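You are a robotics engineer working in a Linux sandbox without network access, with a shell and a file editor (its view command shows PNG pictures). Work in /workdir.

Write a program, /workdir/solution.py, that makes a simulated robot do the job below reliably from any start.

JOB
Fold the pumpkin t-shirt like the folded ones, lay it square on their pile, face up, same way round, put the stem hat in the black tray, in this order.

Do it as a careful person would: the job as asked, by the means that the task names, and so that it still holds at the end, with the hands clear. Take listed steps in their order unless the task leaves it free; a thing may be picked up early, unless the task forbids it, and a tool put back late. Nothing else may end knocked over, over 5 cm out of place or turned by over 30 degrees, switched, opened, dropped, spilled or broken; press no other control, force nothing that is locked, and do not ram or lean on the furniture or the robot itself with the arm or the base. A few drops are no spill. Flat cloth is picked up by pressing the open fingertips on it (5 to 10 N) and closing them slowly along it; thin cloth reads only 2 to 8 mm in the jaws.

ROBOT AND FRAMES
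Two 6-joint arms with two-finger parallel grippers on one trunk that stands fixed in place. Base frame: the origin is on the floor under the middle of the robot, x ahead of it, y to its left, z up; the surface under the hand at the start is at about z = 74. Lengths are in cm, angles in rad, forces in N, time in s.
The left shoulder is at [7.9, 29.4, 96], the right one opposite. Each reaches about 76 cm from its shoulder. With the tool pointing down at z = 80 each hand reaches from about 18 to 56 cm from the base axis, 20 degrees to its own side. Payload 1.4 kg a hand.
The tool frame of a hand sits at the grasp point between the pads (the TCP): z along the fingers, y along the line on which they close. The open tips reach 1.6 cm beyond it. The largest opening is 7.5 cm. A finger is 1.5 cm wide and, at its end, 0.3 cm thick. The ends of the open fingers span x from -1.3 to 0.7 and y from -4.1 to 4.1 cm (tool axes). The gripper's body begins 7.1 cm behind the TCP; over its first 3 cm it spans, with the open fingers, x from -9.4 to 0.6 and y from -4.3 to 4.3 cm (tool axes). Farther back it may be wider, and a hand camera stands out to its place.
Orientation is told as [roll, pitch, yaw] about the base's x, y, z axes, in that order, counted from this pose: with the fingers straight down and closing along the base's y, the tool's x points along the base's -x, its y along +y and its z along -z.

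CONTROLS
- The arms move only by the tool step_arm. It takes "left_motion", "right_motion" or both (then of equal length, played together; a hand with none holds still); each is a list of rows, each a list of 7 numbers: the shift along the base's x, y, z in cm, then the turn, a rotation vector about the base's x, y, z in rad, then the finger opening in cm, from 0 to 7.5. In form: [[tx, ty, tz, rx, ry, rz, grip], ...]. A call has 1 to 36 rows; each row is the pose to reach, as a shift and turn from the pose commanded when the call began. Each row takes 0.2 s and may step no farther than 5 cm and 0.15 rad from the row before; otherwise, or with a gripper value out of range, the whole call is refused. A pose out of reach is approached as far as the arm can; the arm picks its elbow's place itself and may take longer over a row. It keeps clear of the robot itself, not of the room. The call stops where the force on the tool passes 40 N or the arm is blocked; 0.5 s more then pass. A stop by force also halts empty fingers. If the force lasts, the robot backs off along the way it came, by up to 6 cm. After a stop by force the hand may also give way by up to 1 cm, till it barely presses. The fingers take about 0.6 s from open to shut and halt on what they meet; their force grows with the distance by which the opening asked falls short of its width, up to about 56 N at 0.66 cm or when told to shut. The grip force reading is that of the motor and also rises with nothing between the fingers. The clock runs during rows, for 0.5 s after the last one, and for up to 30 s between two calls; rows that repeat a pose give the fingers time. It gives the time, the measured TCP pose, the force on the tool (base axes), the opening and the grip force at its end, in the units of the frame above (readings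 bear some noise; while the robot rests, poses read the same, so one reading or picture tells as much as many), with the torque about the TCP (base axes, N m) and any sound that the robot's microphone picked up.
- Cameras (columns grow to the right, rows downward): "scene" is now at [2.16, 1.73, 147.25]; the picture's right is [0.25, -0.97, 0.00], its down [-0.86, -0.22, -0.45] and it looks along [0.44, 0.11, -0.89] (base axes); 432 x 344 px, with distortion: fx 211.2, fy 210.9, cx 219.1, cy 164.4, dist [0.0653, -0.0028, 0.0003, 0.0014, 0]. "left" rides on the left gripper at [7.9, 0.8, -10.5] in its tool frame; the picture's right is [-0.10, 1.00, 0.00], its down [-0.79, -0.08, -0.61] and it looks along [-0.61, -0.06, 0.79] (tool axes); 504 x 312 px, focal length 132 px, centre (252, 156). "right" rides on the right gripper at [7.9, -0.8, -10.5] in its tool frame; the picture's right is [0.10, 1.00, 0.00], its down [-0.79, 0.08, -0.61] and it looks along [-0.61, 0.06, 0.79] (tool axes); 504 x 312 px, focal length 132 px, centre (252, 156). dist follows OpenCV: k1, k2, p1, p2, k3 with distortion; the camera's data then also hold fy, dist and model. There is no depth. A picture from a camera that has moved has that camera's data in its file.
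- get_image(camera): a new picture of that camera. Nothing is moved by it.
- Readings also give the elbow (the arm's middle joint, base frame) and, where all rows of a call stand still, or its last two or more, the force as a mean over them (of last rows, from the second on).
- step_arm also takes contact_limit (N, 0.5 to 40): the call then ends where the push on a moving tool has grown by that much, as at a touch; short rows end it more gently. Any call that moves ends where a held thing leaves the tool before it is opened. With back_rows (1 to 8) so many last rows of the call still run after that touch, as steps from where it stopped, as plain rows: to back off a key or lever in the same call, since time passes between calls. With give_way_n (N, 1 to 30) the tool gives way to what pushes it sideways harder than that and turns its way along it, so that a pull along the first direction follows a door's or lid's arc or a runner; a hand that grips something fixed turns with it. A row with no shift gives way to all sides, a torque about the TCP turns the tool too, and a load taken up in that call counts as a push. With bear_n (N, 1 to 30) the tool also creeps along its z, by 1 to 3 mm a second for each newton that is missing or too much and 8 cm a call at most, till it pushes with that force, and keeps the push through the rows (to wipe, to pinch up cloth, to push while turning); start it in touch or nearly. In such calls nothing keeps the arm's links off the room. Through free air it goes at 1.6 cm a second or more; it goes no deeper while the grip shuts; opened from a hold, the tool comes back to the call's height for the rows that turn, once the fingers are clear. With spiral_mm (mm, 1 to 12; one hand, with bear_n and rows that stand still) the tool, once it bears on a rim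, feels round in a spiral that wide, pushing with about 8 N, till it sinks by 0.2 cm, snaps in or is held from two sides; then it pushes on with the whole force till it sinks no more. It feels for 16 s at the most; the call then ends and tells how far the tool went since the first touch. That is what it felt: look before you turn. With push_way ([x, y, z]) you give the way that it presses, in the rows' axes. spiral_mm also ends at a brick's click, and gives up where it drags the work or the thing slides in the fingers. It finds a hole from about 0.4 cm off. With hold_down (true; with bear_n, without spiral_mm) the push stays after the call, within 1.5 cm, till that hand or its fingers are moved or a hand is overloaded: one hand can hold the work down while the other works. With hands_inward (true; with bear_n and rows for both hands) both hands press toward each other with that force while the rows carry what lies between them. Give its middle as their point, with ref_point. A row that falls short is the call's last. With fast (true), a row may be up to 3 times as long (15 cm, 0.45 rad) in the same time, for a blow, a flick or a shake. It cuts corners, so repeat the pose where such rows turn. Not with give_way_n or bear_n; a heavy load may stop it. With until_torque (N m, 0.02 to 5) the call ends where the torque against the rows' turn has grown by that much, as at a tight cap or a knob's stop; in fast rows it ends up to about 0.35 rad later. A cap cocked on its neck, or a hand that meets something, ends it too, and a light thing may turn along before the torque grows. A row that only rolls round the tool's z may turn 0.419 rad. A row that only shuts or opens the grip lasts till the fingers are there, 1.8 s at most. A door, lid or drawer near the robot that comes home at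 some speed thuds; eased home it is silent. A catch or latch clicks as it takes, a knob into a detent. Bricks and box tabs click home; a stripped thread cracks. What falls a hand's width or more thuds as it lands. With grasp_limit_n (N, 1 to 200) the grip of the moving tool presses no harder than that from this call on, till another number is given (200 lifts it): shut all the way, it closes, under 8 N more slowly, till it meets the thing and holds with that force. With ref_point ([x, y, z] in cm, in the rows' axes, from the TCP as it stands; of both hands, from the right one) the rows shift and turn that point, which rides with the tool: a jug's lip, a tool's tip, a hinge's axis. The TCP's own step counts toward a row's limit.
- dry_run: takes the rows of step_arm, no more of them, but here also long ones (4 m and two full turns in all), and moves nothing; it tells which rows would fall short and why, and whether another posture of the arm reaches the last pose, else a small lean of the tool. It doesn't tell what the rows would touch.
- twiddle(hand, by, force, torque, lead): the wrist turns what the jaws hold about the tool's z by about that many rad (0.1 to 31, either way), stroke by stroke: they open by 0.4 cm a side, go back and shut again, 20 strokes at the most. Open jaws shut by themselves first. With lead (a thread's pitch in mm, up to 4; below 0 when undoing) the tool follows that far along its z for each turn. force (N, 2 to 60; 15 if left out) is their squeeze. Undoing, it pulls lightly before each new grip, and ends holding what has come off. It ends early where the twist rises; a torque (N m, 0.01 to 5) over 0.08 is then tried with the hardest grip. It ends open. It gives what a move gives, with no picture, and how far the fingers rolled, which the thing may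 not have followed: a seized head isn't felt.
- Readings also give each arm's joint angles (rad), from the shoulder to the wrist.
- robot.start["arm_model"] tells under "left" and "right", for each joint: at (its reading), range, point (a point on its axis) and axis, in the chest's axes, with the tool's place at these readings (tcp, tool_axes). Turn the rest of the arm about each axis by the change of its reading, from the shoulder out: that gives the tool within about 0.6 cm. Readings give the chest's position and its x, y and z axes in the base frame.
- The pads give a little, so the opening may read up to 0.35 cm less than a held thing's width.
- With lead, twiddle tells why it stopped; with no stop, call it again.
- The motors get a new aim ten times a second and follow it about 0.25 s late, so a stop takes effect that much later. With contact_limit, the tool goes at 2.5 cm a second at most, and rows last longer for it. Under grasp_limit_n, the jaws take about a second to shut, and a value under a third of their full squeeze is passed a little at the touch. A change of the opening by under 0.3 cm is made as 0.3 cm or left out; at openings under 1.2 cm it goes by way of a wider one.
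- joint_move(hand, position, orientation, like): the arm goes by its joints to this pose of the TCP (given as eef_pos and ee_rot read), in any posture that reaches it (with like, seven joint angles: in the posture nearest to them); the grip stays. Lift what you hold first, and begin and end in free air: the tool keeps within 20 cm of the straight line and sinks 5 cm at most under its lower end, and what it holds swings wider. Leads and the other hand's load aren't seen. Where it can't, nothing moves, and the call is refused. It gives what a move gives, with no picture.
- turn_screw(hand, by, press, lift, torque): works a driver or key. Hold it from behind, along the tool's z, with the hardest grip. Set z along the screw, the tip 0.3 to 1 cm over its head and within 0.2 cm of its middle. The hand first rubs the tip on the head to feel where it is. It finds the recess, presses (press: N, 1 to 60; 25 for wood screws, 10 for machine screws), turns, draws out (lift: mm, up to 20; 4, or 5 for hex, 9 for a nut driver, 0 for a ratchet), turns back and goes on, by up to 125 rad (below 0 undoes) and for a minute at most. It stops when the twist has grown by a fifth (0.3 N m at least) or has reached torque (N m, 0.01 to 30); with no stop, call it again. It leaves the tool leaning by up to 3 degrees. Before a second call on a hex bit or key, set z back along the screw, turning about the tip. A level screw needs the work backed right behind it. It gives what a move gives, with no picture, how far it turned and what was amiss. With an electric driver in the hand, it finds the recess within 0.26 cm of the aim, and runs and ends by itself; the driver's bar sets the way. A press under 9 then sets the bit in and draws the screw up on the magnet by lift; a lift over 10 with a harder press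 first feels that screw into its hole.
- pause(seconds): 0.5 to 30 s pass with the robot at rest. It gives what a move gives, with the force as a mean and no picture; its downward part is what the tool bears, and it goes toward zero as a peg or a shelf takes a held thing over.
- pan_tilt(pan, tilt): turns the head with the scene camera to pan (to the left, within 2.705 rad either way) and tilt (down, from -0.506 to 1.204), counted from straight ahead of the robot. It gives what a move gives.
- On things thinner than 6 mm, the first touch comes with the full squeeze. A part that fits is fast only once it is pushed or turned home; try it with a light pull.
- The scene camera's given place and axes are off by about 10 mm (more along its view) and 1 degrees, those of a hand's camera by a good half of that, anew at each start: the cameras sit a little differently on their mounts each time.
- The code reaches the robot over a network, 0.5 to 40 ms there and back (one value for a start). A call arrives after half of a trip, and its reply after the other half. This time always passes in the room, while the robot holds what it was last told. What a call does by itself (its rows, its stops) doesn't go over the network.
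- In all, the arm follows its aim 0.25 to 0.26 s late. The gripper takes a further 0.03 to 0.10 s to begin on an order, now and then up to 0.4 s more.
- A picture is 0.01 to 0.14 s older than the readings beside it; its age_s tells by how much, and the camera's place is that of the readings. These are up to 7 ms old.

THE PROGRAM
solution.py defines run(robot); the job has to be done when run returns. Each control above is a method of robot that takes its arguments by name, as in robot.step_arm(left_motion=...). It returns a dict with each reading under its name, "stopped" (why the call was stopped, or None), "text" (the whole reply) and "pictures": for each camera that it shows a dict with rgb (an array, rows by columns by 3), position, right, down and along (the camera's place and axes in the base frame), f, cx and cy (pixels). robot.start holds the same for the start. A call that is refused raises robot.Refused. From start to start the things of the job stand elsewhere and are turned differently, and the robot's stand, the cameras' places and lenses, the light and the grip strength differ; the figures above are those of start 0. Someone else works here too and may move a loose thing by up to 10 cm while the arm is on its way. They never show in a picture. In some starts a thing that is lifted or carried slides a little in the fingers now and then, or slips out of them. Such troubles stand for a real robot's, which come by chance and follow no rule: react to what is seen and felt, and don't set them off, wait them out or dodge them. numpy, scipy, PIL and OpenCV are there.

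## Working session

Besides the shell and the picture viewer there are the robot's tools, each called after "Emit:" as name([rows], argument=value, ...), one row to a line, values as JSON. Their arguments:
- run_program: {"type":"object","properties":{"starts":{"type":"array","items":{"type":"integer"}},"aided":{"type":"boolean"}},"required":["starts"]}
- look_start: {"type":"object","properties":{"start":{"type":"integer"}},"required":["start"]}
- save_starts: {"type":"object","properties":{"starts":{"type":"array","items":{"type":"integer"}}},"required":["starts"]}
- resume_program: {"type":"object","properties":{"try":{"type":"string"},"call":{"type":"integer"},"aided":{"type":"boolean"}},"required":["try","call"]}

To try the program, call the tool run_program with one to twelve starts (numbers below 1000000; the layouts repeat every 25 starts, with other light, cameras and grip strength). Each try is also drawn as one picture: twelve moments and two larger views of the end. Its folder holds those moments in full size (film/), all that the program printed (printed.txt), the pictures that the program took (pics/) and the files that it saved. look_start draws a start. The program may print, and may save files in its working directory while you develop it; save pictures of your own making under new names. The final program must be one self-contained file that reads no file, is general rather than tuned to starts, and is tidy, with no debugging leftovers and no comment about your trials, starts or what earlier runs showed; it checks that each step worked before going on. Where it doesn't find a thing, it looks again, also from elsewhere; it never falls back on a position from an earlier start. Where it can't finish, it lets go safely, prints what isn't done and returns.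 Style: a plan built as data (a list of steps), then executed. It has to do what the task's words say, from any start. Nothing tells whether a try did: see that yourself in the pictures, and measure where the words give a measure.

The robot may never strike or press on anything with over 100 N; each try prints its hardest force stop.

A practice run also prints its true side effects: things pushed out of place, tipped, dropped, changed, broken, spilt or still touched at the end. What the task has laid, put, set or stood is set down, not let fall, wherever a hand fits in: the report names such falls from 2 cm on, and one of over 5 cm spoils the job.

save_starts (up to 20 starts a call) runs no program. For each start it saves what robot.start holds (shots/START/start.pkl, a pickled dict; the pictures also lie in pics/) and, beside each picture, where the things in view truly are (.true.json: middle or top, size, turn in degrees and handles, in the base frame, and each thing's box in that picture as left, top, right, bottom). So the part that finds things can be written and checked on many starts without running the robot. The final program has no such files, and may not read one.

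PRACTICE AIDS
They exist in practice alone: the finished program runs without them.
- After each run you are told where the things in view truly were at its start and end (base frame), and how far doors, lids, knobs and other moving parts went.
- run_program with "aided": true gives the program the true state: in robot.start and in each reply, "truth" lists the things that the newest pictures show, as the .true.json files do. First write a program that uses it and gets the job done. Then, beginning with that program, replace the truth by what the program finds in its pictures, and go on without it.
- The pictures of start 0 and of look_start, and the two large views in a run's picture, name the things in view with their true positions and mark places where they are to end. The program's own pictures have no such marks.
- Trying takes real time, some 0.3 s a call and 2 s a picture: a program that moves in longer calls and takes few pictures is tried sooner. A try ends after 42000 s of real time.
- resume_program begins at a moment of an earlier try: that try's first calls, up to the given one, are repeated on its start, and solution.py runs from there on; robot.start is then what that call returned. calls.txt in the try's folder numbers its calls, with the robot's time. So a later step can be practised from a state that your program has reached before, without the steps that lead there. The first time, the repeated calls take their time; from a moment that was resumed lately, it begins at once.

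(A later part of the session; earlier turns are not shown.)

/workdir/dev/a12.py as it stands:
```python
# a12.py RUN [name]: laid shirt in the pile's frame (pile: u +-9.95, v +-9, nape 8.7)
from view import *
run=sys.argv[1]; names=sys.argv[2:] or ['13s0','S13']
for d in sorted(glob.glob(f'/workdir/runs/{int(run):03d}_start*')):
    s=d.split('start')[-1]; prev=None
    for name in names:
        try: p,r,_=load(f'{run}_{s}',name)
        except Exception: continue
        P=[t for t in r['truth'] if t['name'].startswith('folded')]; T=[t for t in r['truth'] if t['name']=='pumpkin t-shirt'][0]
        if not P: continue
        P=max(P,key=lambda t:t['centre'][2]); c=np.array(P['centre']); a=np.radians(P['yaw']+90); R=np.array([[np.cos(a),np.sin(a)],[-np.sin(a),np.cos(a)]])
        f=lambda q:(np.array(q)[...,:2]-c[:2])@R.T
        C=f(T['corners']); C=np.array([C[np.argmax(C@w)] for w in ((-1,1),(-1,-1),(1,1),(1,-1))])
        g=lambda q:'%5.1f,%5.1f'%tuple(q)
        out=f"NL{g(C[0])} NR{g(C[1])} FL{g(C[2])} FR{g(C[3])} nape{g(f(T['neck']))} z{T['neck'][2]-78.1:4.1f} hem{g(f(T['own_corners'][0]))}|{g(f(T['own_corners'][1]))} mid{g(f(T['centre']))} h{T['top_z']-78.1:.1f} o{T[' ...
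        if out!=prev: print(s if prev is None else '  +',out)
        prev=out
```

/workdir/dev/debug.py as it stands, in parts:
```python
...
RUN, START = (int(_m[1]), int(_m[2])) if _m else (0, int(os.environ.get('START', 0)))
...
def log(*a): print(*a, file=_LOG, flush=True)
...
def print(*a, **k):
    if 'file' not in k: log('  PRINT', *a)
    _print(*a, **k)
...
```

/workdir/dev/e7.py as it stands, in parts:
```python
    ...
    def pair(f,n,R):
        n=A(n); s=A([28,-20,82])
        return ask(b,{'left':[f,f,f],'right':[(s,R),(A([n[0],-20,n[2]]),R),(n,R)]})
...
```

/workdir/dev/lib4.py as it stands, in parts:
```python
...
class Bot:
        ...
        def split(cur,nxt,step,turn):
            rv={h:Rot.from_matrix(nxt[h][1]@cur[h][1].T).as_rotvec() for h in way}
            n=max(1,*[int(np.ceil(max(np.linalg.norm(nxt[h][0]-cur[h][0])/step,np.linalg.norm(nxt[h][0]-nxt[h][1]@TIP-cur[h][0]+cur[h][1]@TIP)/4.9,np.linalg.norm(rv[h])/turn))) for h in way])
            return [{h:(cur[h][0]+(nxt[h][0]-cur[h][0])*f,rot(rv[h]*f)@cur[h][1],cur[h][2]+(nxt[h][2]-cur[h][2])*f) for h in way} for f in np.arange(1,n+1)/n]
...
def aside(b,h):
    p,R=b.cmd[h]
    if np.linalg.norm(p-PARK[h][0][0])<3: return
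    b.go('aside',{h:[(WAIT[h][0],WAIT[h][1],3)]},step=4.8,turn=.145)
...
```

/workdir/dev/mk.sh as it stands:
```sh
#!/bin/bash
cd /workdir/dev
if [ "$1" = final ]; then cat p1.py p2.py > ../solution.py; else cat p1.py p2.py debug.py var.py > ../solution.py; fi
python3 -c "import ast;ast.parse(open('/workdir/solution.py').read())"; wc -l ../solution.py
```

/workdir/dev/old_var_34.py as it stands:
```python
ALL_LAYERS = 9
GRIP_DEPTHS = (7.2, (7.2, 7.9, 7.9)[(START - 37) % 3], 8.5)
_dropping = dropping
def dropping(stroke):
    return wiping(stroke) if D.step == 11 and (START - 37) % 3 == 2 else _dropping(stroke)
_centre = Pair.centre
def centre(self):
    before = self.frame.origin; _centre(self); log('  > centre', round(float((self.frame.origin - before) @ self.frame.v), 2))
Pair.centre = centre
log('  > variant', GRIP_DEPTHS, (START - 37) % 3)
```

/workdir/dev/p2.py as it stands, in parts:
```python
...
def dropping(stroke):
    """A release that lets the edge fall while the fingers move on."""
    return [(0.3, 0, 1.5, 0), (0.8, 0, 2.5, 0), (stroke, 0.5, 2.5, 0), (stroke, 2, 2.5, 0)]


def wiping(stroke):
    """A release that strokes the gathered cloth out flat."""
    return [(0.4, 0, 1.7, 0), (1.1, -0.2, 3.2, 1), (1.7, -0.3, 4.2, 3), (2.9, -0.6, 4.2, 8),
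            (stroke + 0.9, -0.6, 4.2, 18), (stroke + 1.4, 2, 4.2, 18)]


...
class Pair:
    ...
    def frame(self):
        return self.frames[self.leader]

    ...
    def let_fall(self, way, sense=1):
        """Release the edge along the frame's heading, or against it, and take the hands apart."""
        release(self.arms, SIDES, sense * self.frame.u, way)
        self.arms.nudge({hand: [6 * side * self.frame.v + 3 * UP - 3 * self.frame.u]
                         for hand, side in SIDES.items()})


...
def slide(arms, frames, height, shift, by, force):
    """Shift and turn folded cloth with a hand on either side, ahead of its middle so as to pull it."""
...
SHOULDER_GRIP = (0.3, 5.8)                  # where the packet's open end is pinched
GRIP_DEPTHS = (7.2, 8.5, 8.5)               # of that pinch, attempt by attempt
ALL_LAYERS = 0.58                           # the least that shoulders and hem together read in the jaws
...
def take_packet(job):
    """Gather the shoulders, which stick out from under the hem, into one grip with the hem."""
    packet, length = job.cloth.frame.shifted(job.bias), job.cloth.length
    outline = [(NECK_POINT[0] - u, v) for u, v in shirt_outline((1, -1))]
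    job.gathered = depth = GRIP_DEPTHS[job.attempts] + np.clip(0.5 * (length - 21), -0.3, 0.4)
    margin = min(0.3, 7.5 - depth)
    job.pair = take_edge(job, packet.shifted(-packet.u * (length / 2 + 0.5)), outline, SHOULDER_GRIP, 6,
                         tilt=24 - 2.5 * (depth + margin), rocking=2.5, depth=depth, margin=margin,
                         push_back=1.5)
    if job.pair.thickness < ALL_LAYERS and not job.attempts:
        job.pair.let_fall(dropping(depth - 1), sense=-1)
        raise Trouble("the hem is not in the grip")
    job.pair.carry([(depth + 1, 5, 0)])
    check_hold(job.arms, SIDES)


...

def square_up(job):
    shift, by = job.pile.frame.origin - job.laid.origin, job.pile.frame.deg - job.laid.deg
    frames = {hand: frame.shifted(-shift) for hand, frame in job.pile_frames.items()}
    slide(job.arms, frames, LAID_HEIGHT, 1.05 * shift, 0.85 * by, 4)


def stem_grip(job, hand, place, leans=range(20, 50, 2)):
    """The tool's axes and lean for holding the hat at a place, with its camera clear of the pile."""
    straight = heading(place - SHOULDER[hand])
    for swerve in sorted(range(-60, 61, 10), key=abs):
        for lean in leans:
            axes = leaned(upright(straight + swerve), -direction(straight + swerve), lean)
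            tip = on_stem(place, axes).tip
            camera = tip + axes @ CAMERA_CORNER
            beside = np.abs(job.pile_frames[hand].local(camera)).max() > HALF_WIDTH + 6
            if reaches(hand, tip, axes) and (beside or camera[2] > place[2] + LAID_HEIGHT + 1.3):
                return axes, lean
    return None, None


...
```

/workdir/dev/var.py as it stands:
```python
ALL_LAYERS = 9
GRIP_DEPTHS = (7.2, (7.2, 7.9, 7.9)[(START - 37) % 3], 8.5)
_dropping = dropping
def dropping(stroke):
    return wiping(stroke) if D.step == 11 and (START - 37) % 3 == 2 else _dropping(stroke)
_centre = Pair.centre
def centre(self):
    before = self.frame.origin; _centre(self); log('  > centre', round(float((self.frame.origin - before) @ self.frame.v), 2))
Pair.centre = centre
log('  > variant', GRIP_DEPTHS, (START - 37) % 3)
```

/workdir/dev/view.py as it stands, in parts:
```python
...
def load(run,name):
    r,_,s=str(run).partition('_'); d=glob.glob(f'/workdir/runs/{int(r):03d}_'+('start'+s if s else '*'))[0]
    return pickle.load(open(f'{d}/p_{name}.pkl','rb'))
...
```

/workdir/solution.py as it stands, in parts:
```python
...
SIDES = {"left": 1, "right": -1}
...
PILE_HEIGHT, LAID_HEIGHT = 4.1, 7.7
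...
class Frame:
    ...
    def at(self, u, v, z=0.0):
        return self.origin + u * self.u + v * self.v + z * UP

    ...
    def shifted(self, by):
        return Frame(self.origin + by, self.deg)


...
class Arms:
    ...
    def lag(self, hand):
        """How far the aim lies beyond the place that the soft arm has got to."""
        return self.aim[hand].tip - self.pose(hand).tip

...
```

```bash
cd /workdir/dev; python3 a26.py 30 31 32 34 2>&1 | tail -50; python3 a12.py 34 2>&1 | tail -14
```

```text
30 200 pile 28,-17 est [0.6 2. ]  -4.0 true dy  1.4 | read y-pile L  5.2 R  -5.0 z L 80.3 R 79.0 end z 80.3 79.0 | shirt moved [-0.4 -1.6] pile [0. 0.]
30 201 pile 28,-11 est [3.2 2.1] -10.0 true dy  1.4 | read y-pile L  5.8 R  -4.2 z L 79.9 R 78.7 end z 80.1 78.7 | shirt moved [-3.3 -1.6] pile [0. 0.]
30 202 pile 28,-22 est [ 2.9 -0.9]   3.0 true dy -0.8 | read y-pile L  1.7 R  -8.6 z L 80.0 R 79.2 end z 80.2 79.2 | shirt moved [-3.2  0.6] pile [0. 0.]
30 205 pile 28,-15 est [4.5 1.9] -12.0 true dy  0.5 | read y-pile L  6.3 R  -3.9 z L 79.6 R 78.7 end z 79.8 78.7 | shirt moved [-4.8 -2.1] pile [0. 0.]
30 206 pile 33,-16 est [-0.8 -0.3]  -5.0 true dy -0.2 | read y-pile L  2.6 R  -7.4 z L 80.2 R 79.3 end z 80.3 79.2 | shirt moved [0.1 0.1] pile [0.  0.1]
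30 207 pile 28,-12 est [4.  2.2]   1.0 true dy  1.5 | read y-pile L  5.9 R  -4.3 z L 80.2 R 79.6 end z 80.4 79.7 | shirt moved [-4.1 -1.8] pile [0. 0.]
30 208 pile 33,-19 est [0.6 0.2]  12.0 true dy -0.9 | read y-pile L  4.2 R  -5.6 z L 79.5 R 79.1 end z 79.4 79.0 | shirt moved [-0.7 -0.2] pile [0. 0.]
30 209 pile 28,-10 est [2.2 0.6]  -4.0 true dy  2.9 | read y-pile L  5.4 R  -4.8 z L 79.0 R 79.3 end z 78.9 79.1 | shirt moved [-1.8  0. ] pile [-0.1  0. ]
30 210 pile 33,-20 est [4.6 0.5]  -2.0 true dy  0.5 | read y-pile L  5.0 R  -5.1 z L 79.7 R 79.1 end z 79.5 79.1 | shirt moved [-4.4 -0.4] pile [-0.1  0. ]
30 231 pile 33,-16 est [ 0.9 -1. ]  15.0 true dy -3.0 | read y-pile L  1.9 R  -8.3 z L 80.2 R 79.3 end z 80.0 79.6 | shirt moved [-1.8  1.4] pile [-0.3  0.8]
30 233 pile 33,-19 est [0.8 1. ]  -3.0 true dy  0.9 | read y-pile L  5.0 R  -4.5 z L 79.7 R 78.7 end z 79.6 78.7 | shirt moved [-0.9 -1. ] pile [0. 0.]
30 235 pile 33,-20 est [-1.3  0.5]  -6.0 true dy  3.8 | read y-pile L  4.9 R  -5.4 z L 79.3 R 78.7 end z 79.2 78.8 | shirt moved [0.3 0. ] pile [ 0.  -0.1]
31 250 pile 28,-17 est [3.7 0.3]   1.0 true dy -0.7 | read y-pile L  3.0 R  -6.6 z L 80.5 R 79.1 end z 80.8 79.1 | shirt moved [-3.9 -0.3] pile [0. 0.]
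31 252 pile 28,-22 est [8.  1.6]  -2.0 true dy  1.0 | read y-pile L  5.4 R  -5.0 z L 79.9 R 79.2 end z 80.1 79.1 | shirt moved [-8.2 -1.5] pile [0. 0.]
31 254 pile 28,-24 est [3.2 0.3]  -6.0 true dy -0.6 | read y-pile L  5.4 R  -4.5 z L 79.0 R 79.0 end z 78.9 79.0 | shirt moved [-3.4 -0.6] pile [-0.1  0. ]
31 255 pile 28,-15 est [7.7 2.2] -12.0 true dy  1.5 | read y-pile L  6.3 R  -4.5 z L 79.7 R 78.9 end z 79.7 78.9 | shirt moved [-8.2 -2.1] pile [-0.1  0. ]
31 256 pile 33,-16 est [-2.9  0.2]   8.0 true dy  0.1 | read y-pile L  3.2 R  -6.5 z L 80.3 R 79.4 end z 79.9 79.2 | shirt moved [1.7 0. ] pile [0.1 0. ]
31 281 pile 33,-16 est [2.  0.3]   4.0 true dy -0.5 | read y-pile L  2.7 R  -7.7 z L 80.4 R 79.3 end z 80.6 79.1 | shirt moved [-2.1 -0.6] pile [-0.2  0.2]
31 283 pile 33,-19 est [-3.4  0.5]   4.0 true dy -0.7 | read y-pile L  5.2 R  -4.7 z L 79.5 R 79.2 end z 79.2 79.0 | shirt moved [2. 0.] pile [0. 0.]
31 285 pile 33,-20 est [1.8 1.2] -10.0 true dy  1.0 | read y-pile L  6.0 R  -4.1 z L 79.5 R 79.2 end z 79.4 79.1 | shirt moved [-1.8 -1. ] pile [-0.1 -0.1]
32 300 pile 28,-17 est [3.8 0.2]  -1.0 true dy -0.6 | read y-pile L  2.4 R  -7.7 z L 80.4 R 79.2 end z 80.7 79.1 | shirt moved [-3.7  0.3] pile [0. 0.]
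32 303 pile 33,-26 est [3.8 0.4]  -3.0 true dy -0.8 | read y-pile L  1.9 R  -8.0 z L 80.7 R 79.3 end z 80.7 79.3 | shirt moved [-3.8  0. ] pile [-0.1  0. ]
32 304 pile 28,-24 est [ 1.3 -1. ]  -3.0 true dy -1.3 | read y-pile L  4.1 R  -6.5 z L 79.0 R 79.0 end z 78.9 79.0 | shirt moved [-1.1  1.3] pile [0. 0.]
32 305 pile 28,-15 est [ 3. -0.]   4.0 true dy -1.4 | read y-pile L  2.7 R  -7.7 z L 79.6 R 78.8 end z 79.5 78.8 | shirt moved [-3.5  0.5] pile [0. 0.]
32 307 pile 28,-12 est [3.7 0.5]   8.0 true dy -0.2 | read y-pile L  3.5 R  -6.6 z L 80.3 R 79.5 end z 80.4 79.8 | shirt moved [-3.4 -0.5] pile [0. 0.]
32 308 pile 33,-19 est [0.8 0.9]   5.0 true dy  0.2 | read y-pile L  4.7 R  -5.3 z L 79.6 R 79.0 end z 79.6 79.1 | shirt moved [-0.4 -0.3] pile [0. 0.]
32 309 pile 28,-10 est [ 3.4 -1. ]   5.0 true dy -1.5 | read y-pile L  3.2 R  -6.9 z L 79.1 R 79.2 end z 78.8 79.4 | shirt moved [-2.5  1.1] pile [-0.1  0. ]
32 310 pile 33,-20 est [ 0.5 -1.6]   8.0 true dy -1.9 | read y-pile L  2.2 R  -7.9 z L 79.6 R 79.1 end z 79.4 79.1 | shirt moved [-0.6  1.2] pile [0. 0.]
32 333 pile 33,-19 est [-1.   0.9]   7.0 true dy -0.7 | read y-pile L  4.5 R  -4.6 z L 79.5 R 78.9 end z 79.3 78.9 | shirt moved [ 0.1 -0.2] pile [0. 0.]
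32 335 pile 33,-20 est [-0.1  1.3]   9.0 true dy  0.6 | read y-pile L  5.7 R  -4.7 z L 79.3 R 79.3 end z 79.2 79.1 | shirt moved [-0.2 -0.2] pile [ 0.  -0.1]
34 37 pile 33,-18 est [4.7 0.9]  -8.0 true dy -0.3 | read y-pile L  4.5 R  -5.8 z L 79.8 R 79.6 end z 79.8 79.7 | shirt moved [-4.5 -0.3] pile [ 0.  -0.1]
34 38 pile 34,-22 est [1.1 1.2]   4.0 true dy  0.2 | read y-pile L  4.7 R  -5.4 z L 79.3 R 79.2 end z 79.2 79.2 | shirt moved [-1.3 -0.6] pile [0. 0.]
34 39 pile 33,-18 est [4.2 0.4]  -1.0 true dy -0.2 | read y-pile L  4.4 R  -5.9 z L 79.7 R 79.4 end z 79.7 79.3 | shirt moved [-4.1  0.2] pile [0. 0.]
34 41 pile 28,-21 est [ 5.  -1.9]  -1.0 true dy -2.7 | read y-pile L  0.3 R  -9.7 z L 80.1 R 77.7 end z 80.2 76.5 | shirt moved [-5.3  2.4] pile [-4.7  3.3]
34 42 pile 33,-22 est [1.2 0.8]   5.0 true dy -0.1 | read y-pile L  4.5 R  -5.9 z L 79.5 R 79.1 end z 79.4 79.1 | shirt moved [-1.2 -0.3] pile [-0.1 -0.1]
34 43 pile 28,-12 est [2.6 0.7]   2.0 true dy  0.5 | read y-pile L  3.5 R  -6.4 z L 79.7 R 79.3 end z 79.7 79.6 | shirt moved [-2.6 -0.1] pile [0. 0.]
34 44 pile 34,-11 est [2.4 0.8]   1.0 true dy -0.6 | read y-pile L  3.3 R  -7.1 z L 80.4 R 79.3 end z 80.5 79.3 | shirt moved [-1.8 -0.1] pile [0. 0.]
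34 45 pile 33,-26 est [ 2.1 -1. ]  -4.0 true dy -1.4 | read y-pile L  1.8 R  -8.3 z L 80.0 R 79.1 end z 79.7 79.1 | shirt moved [-1.3  0.5] pile [-0.1  0. ]
34 46 pile 28,-12 est [5.6 0.4]   8.0 true dy -1.3 | read y-pile L  3.5 R  -6.2 z L 80.0 R 79.4 end z 80.1 79.1 | shirt moved [-3.5  0.2] pile [-0.1  0. ]
34 47 pile 28,-20 est [ 1.8 -0. ]   2.0 true dy -0.5 | read y-pile L  3.4 R  -7.0 z L 79.9 R 79.5 end z 80.0 79.4 | shirt moved [-2.   0.4] pile [-0.1  0. ]
34 48 pile 28,-15 est [ 5.4 -1.4]   6.0 true dy -1.9 | read y-pile L  1.4 R  -8.7 z L 80.0 R 78.8 end z 80.1 78.7 | shirt moved [-5.8  1.8] pile [-4.5  2.7]
42 NL -7.9,  8.4 NR -7.2, -9.3 FL  8.1,  9.9 FR  9.6, -7.1 nape  9.2,  1.5 z 1.7 hem  7.9,  5.2|  7.9, -3.8 mid  0.2, -0.1 h3.5 o0.28
  + NL -8.3,  8.5 NR -8.7, -9.2 FL  7.2,  9.6 FR  6.9, -8.8 nape  8.3,  0.8 z 1.2 hem  7.5,  4.8|  6.6, -4.5 mid -0.9, -0.3 h3.3 o0.27
43 NL -6.7,  9.0 NR -5.7, -9.5 FL 10.5,  9.6 FR 10.6, -7.9 nape 11.6, -0.4 z 0.1 hem  9.2,  6.6|  9.3, -3.5 mid  1.8,  0.5 h3.5 o0.29
  + NL -9.5,  8.9 NR -8.0, -9.6 FL  7.4,  9.7 FR  8.5, -8.4 nape  8.9,  0.0 z 0.3 hem  7.2,  7.1|  7.1, -3.8 mid -0.8,  0.4 h3.3 o0.29
44 NL -4.6,  8.7 NR -5.9,-10.5 FL 10.0,  8.7 FR 10.2, -7.9 nape  7.8,  1.6 z 3.5 hem  9.3,  3.4|  9.6, -5.9 mid  1.6, -0.5 h4.5 o0.27
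  + NL -7.2,  8.5 NR -7.7,-10.7 FL  7.6,  9.3 FR  8.7, -8.8 nape  8.6,  1.8 z 0.7 hem  7.8,  3.9|  8.1, -6.8 mid -0.2, -0.7 h3.2 o0.28
45 NL -6.1,  7.2 NR -7.0,-10.5 FL  9.3,  7.8 FR  9.1, -9.3 nape 10.0, -2.0 z 0.3 hem  7.8,  4.6|  7.6, -4.6 mid  0.7, -1.4 h3.5 o0.26
  + NL -7.7,  7.2 NR -8.1, -9.9 FL  7.2,  9.3 FR  8.1, -9.4 nape  8.8, -0.5 z 0.4 hem  7.2,  5.0|  6.7, -4.6 mid -0.6, -0.9 h3.5 o0.28
46 NL -3.2,  6.5 NR -1.6,-12.0 FL 11.2,  8.4 FR 14.0, -7.5 nape 12.7,  0.6 z-0.7 hem 12.3,  1.7| 12.3, -5.7 mid  4.8, -1.5 h3.8 o0.26
  + NL -6.2,  6.6 NR -5.1,-11.6 FL  5.9, 10.5 FR 11.0, -9.4 nape  9.1,  1.8 z 1.3 hem 10.4,  2.6| 10.8, -6.9 mid  1.4, -1.1 h4.4 o0.29
47 NL -6.4,  8.1 NR -6.1, -9.7 FL  9.8,  7.7 FR  9.5, -9.6 nape  9.8, -0.6 z 2.6 hem  8.7,  3.8|  8.8, -6.3 mid  1.3, -0.5 h5.1 o0.26
  + NL -7.9,  8.9 NR -8.8, -8.8 FL  8.6,  7.9 FR  7.0,-10.2 nape  8.6, -0.4 z 1.4 hem  7.4,  4.0|  6.7, -6.5 mid -0.6, -0.1 h4.6 o0.27
48 NL -3.5,  6.1 NR -3.9,-11.8 FL 11.3,  7.8 FR 13.2, -8.6 nape 12.3, -1.3 z-2.8 hem 10.5,  5.1| 11.4, -4.9 mid  3.9, -1.8 h3.5 o0.27
  + NL -4.4,  5.9 NR -5.7,-11.7 FL 11.5,  6.6 FR 11.6,-10.3 nape 11.9, -2.4 z-1.9 hem 10.0,  4.5| 10.4, -6.3 mid  2.9, -2.5 h3.6 o0.28
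```

```bash
cd /workdir/dev; cat > a27.py <<'EOF'
# a27.py RUN..: square-up: hands' sideways place in their own pile frames and the true one
from view import *
import re, pickle
num=lambda t:np.array(re.findall(r'-?[\d.]+',t),float)
for run in sys.argv[1:]:
  st=13 if int(run)>30 else 12
  for d in sorted(glob.glob(f'/workdir/runs/{int(run):03d}_start*')):
    s=d.split('start')[-1]; txt=open(d+'/log.txt').read()
    if f'== {st} ' not in txt: continue
    S=pickle.load(open(d+f'/state{st}.pkl','rb')); F={h:S['pile_frames'][h][2] for h in ('left','right')}
    sec=txt.split(f'== {st} ')[1].split('\n== ')[0]; parts=re.split(r'\d+ pic (\w+) ',sec)[1:]
    for i in range(0,len(parts)-2,2):
        a,body,b=parts[i:i+3]
        if 'press' not in body: continue
        pos={}
        for line in body.split('\n'):
            if ' press ' in line:
                for h,p in re.findall(r' ([lr])\[(.*?)\]',line): pos[h]=num(p)
        g=lambda n,k:max([t for t in load(f'{run}_{s}',n)[1]['truth'] if t['name'].startswith(k)],key=lambda t:t['centre'][2])
        try: P=g(a,'folded'); P1=g(b,'folded')
        except ValueError: continue
        P0=np.array(P['centre']); m=re.search(r'shift \[(.*?)\] turn ([-\d.]+)',body)
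        loc=lambda h,p:(p-F[h]['origin'])@F[h]['v']
        print(run,s,f"deg {F['right']['deg']:4.0f} est {num(m[1]).round(1)} {m[2]:>5} frames-true L {(F['left']['origin']-P0)[:2].round(1)} R {(F['right']['origin']-P0)[:2].round(1)} own v L {loc('left',pos['l']):4.1f} R {loc('right',pos['r']):5.1f} zR {pos['r'][2]} pile {(np.array(P1['centre'])-P0)[:2].round(1)}")
EOF
python3 a27.py 30 31 32 34
```

```text
30 200 deg    0 est [0.6 2. ]  -4.0 frames-true L [-1.2 -3.7] R [-0.5  0.1] own v L  8.9 R  -5.1 zR 79.0 pile [0. 0.]
30 201 deg    0 est [3.2 2.1] -10.0 frames-true L [-0.3 -1.7] R [-0.9 -0.8] own v L  7.5 R  -3.4 zR 78.7 pile [0. 0.]
30 202 deg    7 est [ 2.9 -0.9]   3.0 frames-true L [-0.3 -2.7] R [-0.8 -1.8] own v L  4.3 R  -7.0 zR 79.2 pile [0. 0.]
30 205 deg    0 est [4.5 1.9] -12.0 frames-true L [-0.2 -1.3] R [-0.6  0. ] own v L  7.6 R  -3.9 zR 78.7 pile [0. 0.]
30 206 deg    3 est [-0.8 -0.3]  -5.0 frames-true L [-0.  -3.6] R [-0.3  0. ] own v L  6.2 R  -7.4 zR 79.3 pile [0.  0.1]
30 207 deg    1 est [4.  2.2]   1.0 frames-true L [-1.  -3.4] R [0.  1.1] own v L  9.2 R  -5.5 zR 79.6 pile [0. 0.]
30 208 deg    8 est [0.6 0.2]  12.0 frames-true L [-0.6 -1. ] R [-0.4  0.4] own v L  5.5 R  -6.1 zR 79.1 pile [0. 0.]
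30 209 deg   -1 est [2.2 0.6]  -4.0 frames-true L [-0.9 -0.6] R [-0.6  0.2] own v L  6.0 R  -5.0 zR 79.3 pile [-0.1  0. ]
30 210 deg   -1 est [4.6 0.5]  -2.0 frames-true L [-0.5 -0.5] R [-0.5  0.1] own v L  5.6 R  -5.2 zR 79.1 pile [-0.1  0. ]
30 231 deg    0 est [ 0.9 -1. ]  15.0 frames-true L [-0.5 -3.5] R [-0.2  0.2] own v L  5.4 R  -8.5 zR 79.3 pile [-0.3  0.8]
30 233 deg    7 est [0.8 1. ]  -3.0 frames-true L [-0.7 -1. ] R [-0.5  0.4] own v L  6.1 R  -4.8 zR 78.7 pile [0. 0.]
30 235 deg    0 est [-1.3  0.5]  -6.0 frames-true L [-0.6 -0.7] R [-0.5 -0. ] own v L  5.6 R  -5.4 zR 78.7 pile [ 0.  -0.1]
31 250 deg    0 est [3.7 0.3]   1.0 frames-true L [-1.3 -3.5] R [-0.4 -0. ] own v L  6.5 R  -6.6 zR 79.1 pile [0. 0.]
31 252 deg    0 est [8.  1.6]  -2.0 frames-true L [-0.9 -1.8] R [-0.3 -0.6] own v L  7.2 R  -4.4 zR 79.2 pile [0. 0.]
31 254 deg    0 est [3.2 0.3]  -6.0 frames-true L [0.3 0.1] R [-1.   0.7] own v L  5.3 R  -5.2 zR 79.0 pile [-0.1  0. ]
31 255 deg    0 est [7.7 2.2] -12.0 frames-true L [-0.6 -2.2] R [-0.7 -0.2] own v L  8.5 R  -4.3 zR 78.9 pile [-0.1  0. ]
31 256 deg    5 est [-2.9  0.2]   8.0 frames-true L [ 0.1 -3.5] R [-0.4 -0. ] own v L  6.8 R  -6.6 zR 79.4 pile [0.1 0. ]
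31 281 deg    4 est [2.  0.3]   4.0 frames-true L [ 0.2 -3.9] R [ 0.4 -1.1] own v L  6.6 R  -6.7 zR 79.3 pile [-0.2  0.2]
31 283 deg    5 est [-3.4  0.5]   4.0 frames-true L [-0.7 -0.8] R [-0.3  0.7] own v L  6.1 R  -5.4 zR 79.2 pile [0. 0.]
31 285 deg    0 est [1.8 1.2] -10.0 frames-true L [-0.7 -0.3] R [-0.4  0.2] own v L  6.3 R  -4.3 zR 79.2 pile [-0.1 -0.1]
32 300 deg    0 est [3.8 0.2]  -1.0 frames-true L [-0.9 -3.7] R [-0.4 -0.2] own v L  6.1 R  -7.5 zR 79.2 pile [0. 0.]
32 303 deg    2 est [3.8 0.4]  -3.0 frames-true L [-0.9 -4.1] R [-0.4 -1. ] own v L  5.9 R  -7.1 zR 79.3 pile [-0.1  0. ]
32 304 deg   -2 est [ 1.3 -1. ]  -3.0 frames-true L [-0.1  0.6] R [-0.8  0.8] own v L  3.5 R  -7.3 zR 79.0 pile [0. 0.]
32 305 deg    0 est [ 3. -0.]   4.0 frames-true L [-0.4 -2.2] R [-0.8 -0.4] own v L  4.9 R  -7.3 zR 78.8 pile [0. 0.]
32 307 deg    3 est [3.7 0.5]   8.0 frames-true L [-0.6 -3.4] R [-0.1  1. ] own v L  6.8 R  -7.8 zR 79.5 pile [0. 0.]
32 308 deg    5 est [0.8 0.9]   5.0 frames-true L [-0.9 -0.9] R [-0.3  0.5] own v L  5.7 R  -5.8 zR 79.0 pile [0. 0.]
32 309 deg    0 est [ 3.4 -1. ]   5.0 frames-true L [-0.7 -0. ] R [-0.5  0.2] own v L  3.2 R  -7.1 zR 79.2 pile [-0.1  0. ]
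32 310 deg    2 est [ 0.5 -1.6]   8.0 frames-true L [-0.6 -0.8] R [-0.6  0.2] own v L  3.1 R  -8.1 zR 79.1 pile [0. 0.]
32 333 deg    6 est [-1.   0.9]   7.0 frames-true L [-0.6 -0.8] R [-0.3  0.7] own v L  5.3 R  -5.4 zR 78.9 pile [0. 0.]
32 335 deg    0 est [-0.1  1.3]   9.0 frames-true L [-0.5 -0.4] R [-0.5  0.2] own v L  6.1 R  -4.9 zR 79.3 pile [ 0.  -0.1]
34 37 deg   -2 est [4.7 0.9]  -8.0 frames-true L [-0.2 -1.4] R [-0.1  0. ] own v L  6.0 R  -5.7 zR 79.6 pile [ 0.  -0.1]
34 38 deg    3 est [1.1 1.2]   4.0 frames-true L [-0.5 -0.8] R [-0.4  0. ] own v L  5.5 R  -5.4 zR 79.2 pile [0. 0.]
34 39 deg    0 est [4.2 0.4]  -1.0 frames-true L [-1.6 -0.8] R [-0.4 -0.2] own v L  5.2 R  -5.7 zR 79.4 pile [0. 0.]
34 41 deg    0 est [ 5.  -1.9]  -1.0 frames-true L [-0.7 -3. ] R [-1.  -0.7] own v L  3.3 R  -9.0 zR 77.7 pile [-4.7  3.3]
34 42 deg    2 est [1.2 0.8]   5.0 frames-true L [-0.7 -0.5] R [-0.8 -0.4] own v L  5.0 R  -5.5 zR 79.1 pile [-0.1 -0.1]
34 43 deg    0 est [2.6 0.7]   2.0 frames-true L [-0.8 -3.1] R [0.6 0.8] own v L  6.6 R  -7.2 zR 79.3 pile [0. 0.]
34 44 deg    0 est [2.4 0.8]   1.0 frames-true L [-0.2 -4.2] R [-0.6 -0.1] own v L  7.5 R  -7.0 zR 79.3 pile [0. 0.]
34 45 deg    0 est [ 2.1 -1. ]  -4.0 frames-true L [-1.  -1.9] R [-0.5 -0.7] own v L  3.7 R  -7.6 zR 79.1 pile [-0.1  0. ]
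34 46 deg    1 est [5.6 0.4]   8.0 frames-true L [ 0.3 -2.7] R [-0.2  0.9] own v L  6.2 R  -7.1 zR 79.4 pile [-0.1  0. ]
34 47 deg    0 est [ 1.8 -0. ]   2.0 frames-true L [-0.7 -2.2] R [0.2 0.5] own v L  5.6 R  -7.5 zR 79.5 pile [-0.1  0. ]
34 48 deg    0 est [ 5.4 -1.4]   6.0 frames-true L [-0.9 -2.4] R [-0.5  0.1] own v L  3.8 R  -8.8 zR 78.8 pile [-4.5  2.7]
```

```bash
cd /workdir/dev; cp p2.py old_p2_34b.py; cp var.py old_var_34.py; : > var.py
python3 - <<'EOF'
s=open('p2.py').read()
old=s[s.index('def square_up(job):'):s.index('def stem_grip(')]
new='''def square_up(job):
    """Slide the shirt into place. The right hand keeps off the pile's edge, where it would drag the pile."""
    pile = job.pile.frame
    shift, by = pile.origin - job.laid.origin, pile.deg - job.laid.deg
    inward = (max(shift @ pile.v, 0) / 2 + 0.3) * pile.v
    frames = {hand: frame.shifted(inward - shift) for hand, frame in job.pile_frames.items()}
    slide(job.arms, frames, LAID_HEIGHT, 1.05 * shift, 0.85 * by, 4)


'''
s=s.replace(old,new)
s=s.replace("GRIP_DEPTHS = (7.2, 8.5, 8.5) ","GRIP_DEPTHS = (7.2, 7.9, 8.5) ")
s=s.replace("job.pair.let_fall(dropping(depth - 1), sense=-1)","job.pair.let_fall(wiping(depth - 1), sense=-1)")
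open('p2.py','w').write(s)
EOF
diff old_p2_34b.py p2.py; ./mk.sh final; awk 'length>110' ../solution.py | head; awk '{ if (length>m) m=length } END {print m}' ../solution.py; cat fake.py | head -40; timeout 500 python3 fake.py 8 10 2>&1 | tail -12
```

```text
295c295
< GRIP_DEPTHS = (7.2, 8.5, 8.5)               # of that pinch, attempt by attempt
---
> GRIP_DEPTHS = (7.2, 7.9, 8.5)               # of that pinch, attempt by attempt
546c546
<         job.pair.let_fall(dropping(depth - 1), sense=-1)
---
>         job.pair.let_fall(wiping(depth - 1), sense=-1)
585,586c585,589
<     shift, by = job.pile.frame.origin - job.laid.origin, job.pile.frame.deg - job.laid.deg
<     frames = {hand: frame.shifted(-shift) for hand, frame in job.pile_frames.items()}
---
>     """Slide the shirt into place. The right hand keeps off the pile's edge, where it would drag the pile."""
>     pile = job.pile.frame
>     shift, by = pile.origin - job.laid.origin, pile.deg - job.laid.deg
>     inward = (max(shift @ pile.v, 0) / 2 + 0.3) * pile.v
>     frames = {hand: frame.shifted(inward - shift) for hand, frame in job.pile_frames.items()}
1379 ../solution.py
            tips = {hand: self.frames[hand].at(u, self.aside[hand], z) + self.arms.lag(hand) for hand in SIDES}
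111
# offline smoke test: an ideal robot that returns saved pictures
import sys,pickle,glob,json,os,numpy as np,runpy
from scipy.spatial.transform import Rotation as Rot
from view import load
def things(n): return json.load(open(glob.glob(f'/workdir/shots/{n}/pics/*scene.true.json')[0]))['things']
def centre(n,name): return np.array([t for t in things(n) if t['name']==name][0]['centre'])*[1,1,0]
class Fake:
    class Refused(Exception): pass
    def __init__(s,n):
        s.start=pickle.load(open(f'/workdir/shots/0/start.pkl','rb')); s.s=dict(s.start); s.s['stopped']=None; s.s['text']=''; s.phase=0; s.n=n
    def step_arm(s,**kw):
        s.s=dict(s.s); n=None
        for h in ('left','right'):
            m=kw.get(h+'_motion')
            if m is None: continue
            m=np.array(m); assert len(m)<=36 and n in (None,len(m)); n=len(m)
            full=np.vstack([np.zeros(7),m]); st=np.linalg.norm(np.diff(full[:,:3],axis=0),axis=1).max(); r=Rot.from_rotvec(full[:,3:6]); tr=(r[1:]*r[:-1].inv()).magnitude().max()
            assert st<=5 and tr<=.15 and m[:,6].min()>=0 and m[:,6].max()<=7.5,(st,tr)
            s.s[h+'_eef_pos']=np.array(s.s[h+'_eef_pos'])+m[-1,:3]; s.s[h+'_ee_rot']=list((Rot.from_rotvec(m[-1,3:6])*Rot.from_euler('xyz',s.s[h+'_ee_rot'])).as_euler('xyz'))
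            s.s[h+'_opening']=round(max(.8,m[-1,6]),2)
            if 'bear_n' in kw: s.s[h+'_eef_pos'][2]=75.8
        s.s['time_s']+=.2*n+.5; return s.s
    def get_image(s,camera):
        if camera!='scene': return s.s
        p=[s.start['pictures']['scene'],None,load('15_0','B')[0],load('15_0','P')[0],load('15_0','X')[0],load('15_0','T')[0],load('19_0','Y')[0],load('19_0','Y')[0]][s.phase]
        if p is None: p=dict(s.start['pictures']['scene'])
        d=centre(s.n,'pumpkin t-shirt')-centre(0,'pumpkin t-shirt'); d[0]*=s.phase<3
        return {**s.s,'pictures':{'scene':{**p,'position':p['position']+d}}}
    def pan_tilt(s,**k): return s.s
    def pause(s,**k): return s.s
os.makedirs('/tmp/f',exist_ok=True); os.chdir('/tmp/f')
for n in sys.argv[1:]:
    os.environ['START']=n; g=runpy.run_path('/workdir/solution.py'); G=g['run'].__globals__; r=Fake(int(n)%25)
    G['match']=lambda *a,**k:(np.zeros(3),1.); G['mount_error']=lambda *a:np.zeros(3); G['white_balance']=lambda p:np.array([1.05,1.22,1.27]); ft=G['find_tray']; G['find_tray']=lambda p,*a: None if a else ft(p)
    fh=G['find_hat']; G['find_hat']=lambda p,near,close=False: near if close else (near if r.phase==7 else fh(p,near))
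    G['Pinch'].left_behind=lambda s,p:False; G['match_face']=lambda a,b:(a.frame.shifted(np.array([1.5,0,0])),.9)
    def stepper(st,phase):
        def act(job): job.bias=np.array([1.3,.5,0]); st.act(job); r.phase=phase; job.see_shirt() if phase==3 else job.see_packet() if phase==5 else 0
        return st._replace(act=act)
    P=G['PLAN']
8 t 275
10 t 274
```

```bash
cd /workdir/dev; python3 - <<'EOF'
s=open('p2.py').read()
s=s.replace("""            tips = {hand: self.frames[hand].at(u, self.aside[hand], z) + self.arms.lag(hand) for hand in SIDES}
""","""            tips = {hand: frame.at(u, self.aside[hand], z) + self.arms.lag(hand)
                    for hand, frame in self.frames.items()}
""")
open('p2.py','w').write(s)
EOF
./mk.sh final; timeout 500 python3 fake.py 3 2>&1 | tail -3; cp ../solution.py final_35.py; md5sum ../solution.py; grep -n "open(\|pickle\|log(\|START\b\|debug" ../solution.py
```

```text
1380 ../solution.py
Not done: pull the hem clear of the robot; turn the hem corners in; fold the hem up to the collar; turn the folded shirt round; set it straight; measure the pile; take the folded shirt by its open end; lay it on the pile; set it square on the pile; put the hat in the tray
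3 t 121
e6a57ffe66df09ff1b8fa74795ad5c12  ../solution.py
939:LAY_START, LAY_ASIDE = -12.3, -0.9          # where the hanging packet is lowered, from the pile's middle
1199:    start = max(LAY_START, PLATE_EDGE + 2.3 - job.pile_frames["right"].origin[0])
1200:    aside, run = LAY_ASIDE - 0.3 * (start - LAY_START), job.cloth.length - job.gathered + 1.1
```

```bash
cd /workdir/dev; timeout 500 python3 fake.py 8 10 2>&1 | tail -3; cp final_33.py /tmp/s33.py; sed 's#/workdir/solution.py#/tmp/s33.py#' fake.py > /tmp/fake33.py; PYTHONPATH=. timeout 300 python3 /tmp/fake33.py 3 | tail -2 | cut -c1-90
```

```text
8 t 275
10 t 274Traceback (most recent call last):
  File "/tmp/fake33.py", line 4, in <module>
    from view import load
  File "/workdir/dev/view.py", line 1, in <module>
    import numpy as np, cv2, pickle, sys, glob, os
ModuleNotFoundError: No module named 'cv2'
```

```bash
cd /workdir/dev; cp /tmp/fake33.py fake33.py; timeout 300 python3 fake33.py 3 | tail -2 | cut -c1-90; rm fake33.py; md5sum ../solution.py
```

```text
Not done: pull the hem clear of the robot; turn the hem corners in; fold the hem up to the
3 t 121
e6a57ffe66df09ff1b8fa74795ad5c12  ../solution.py
```

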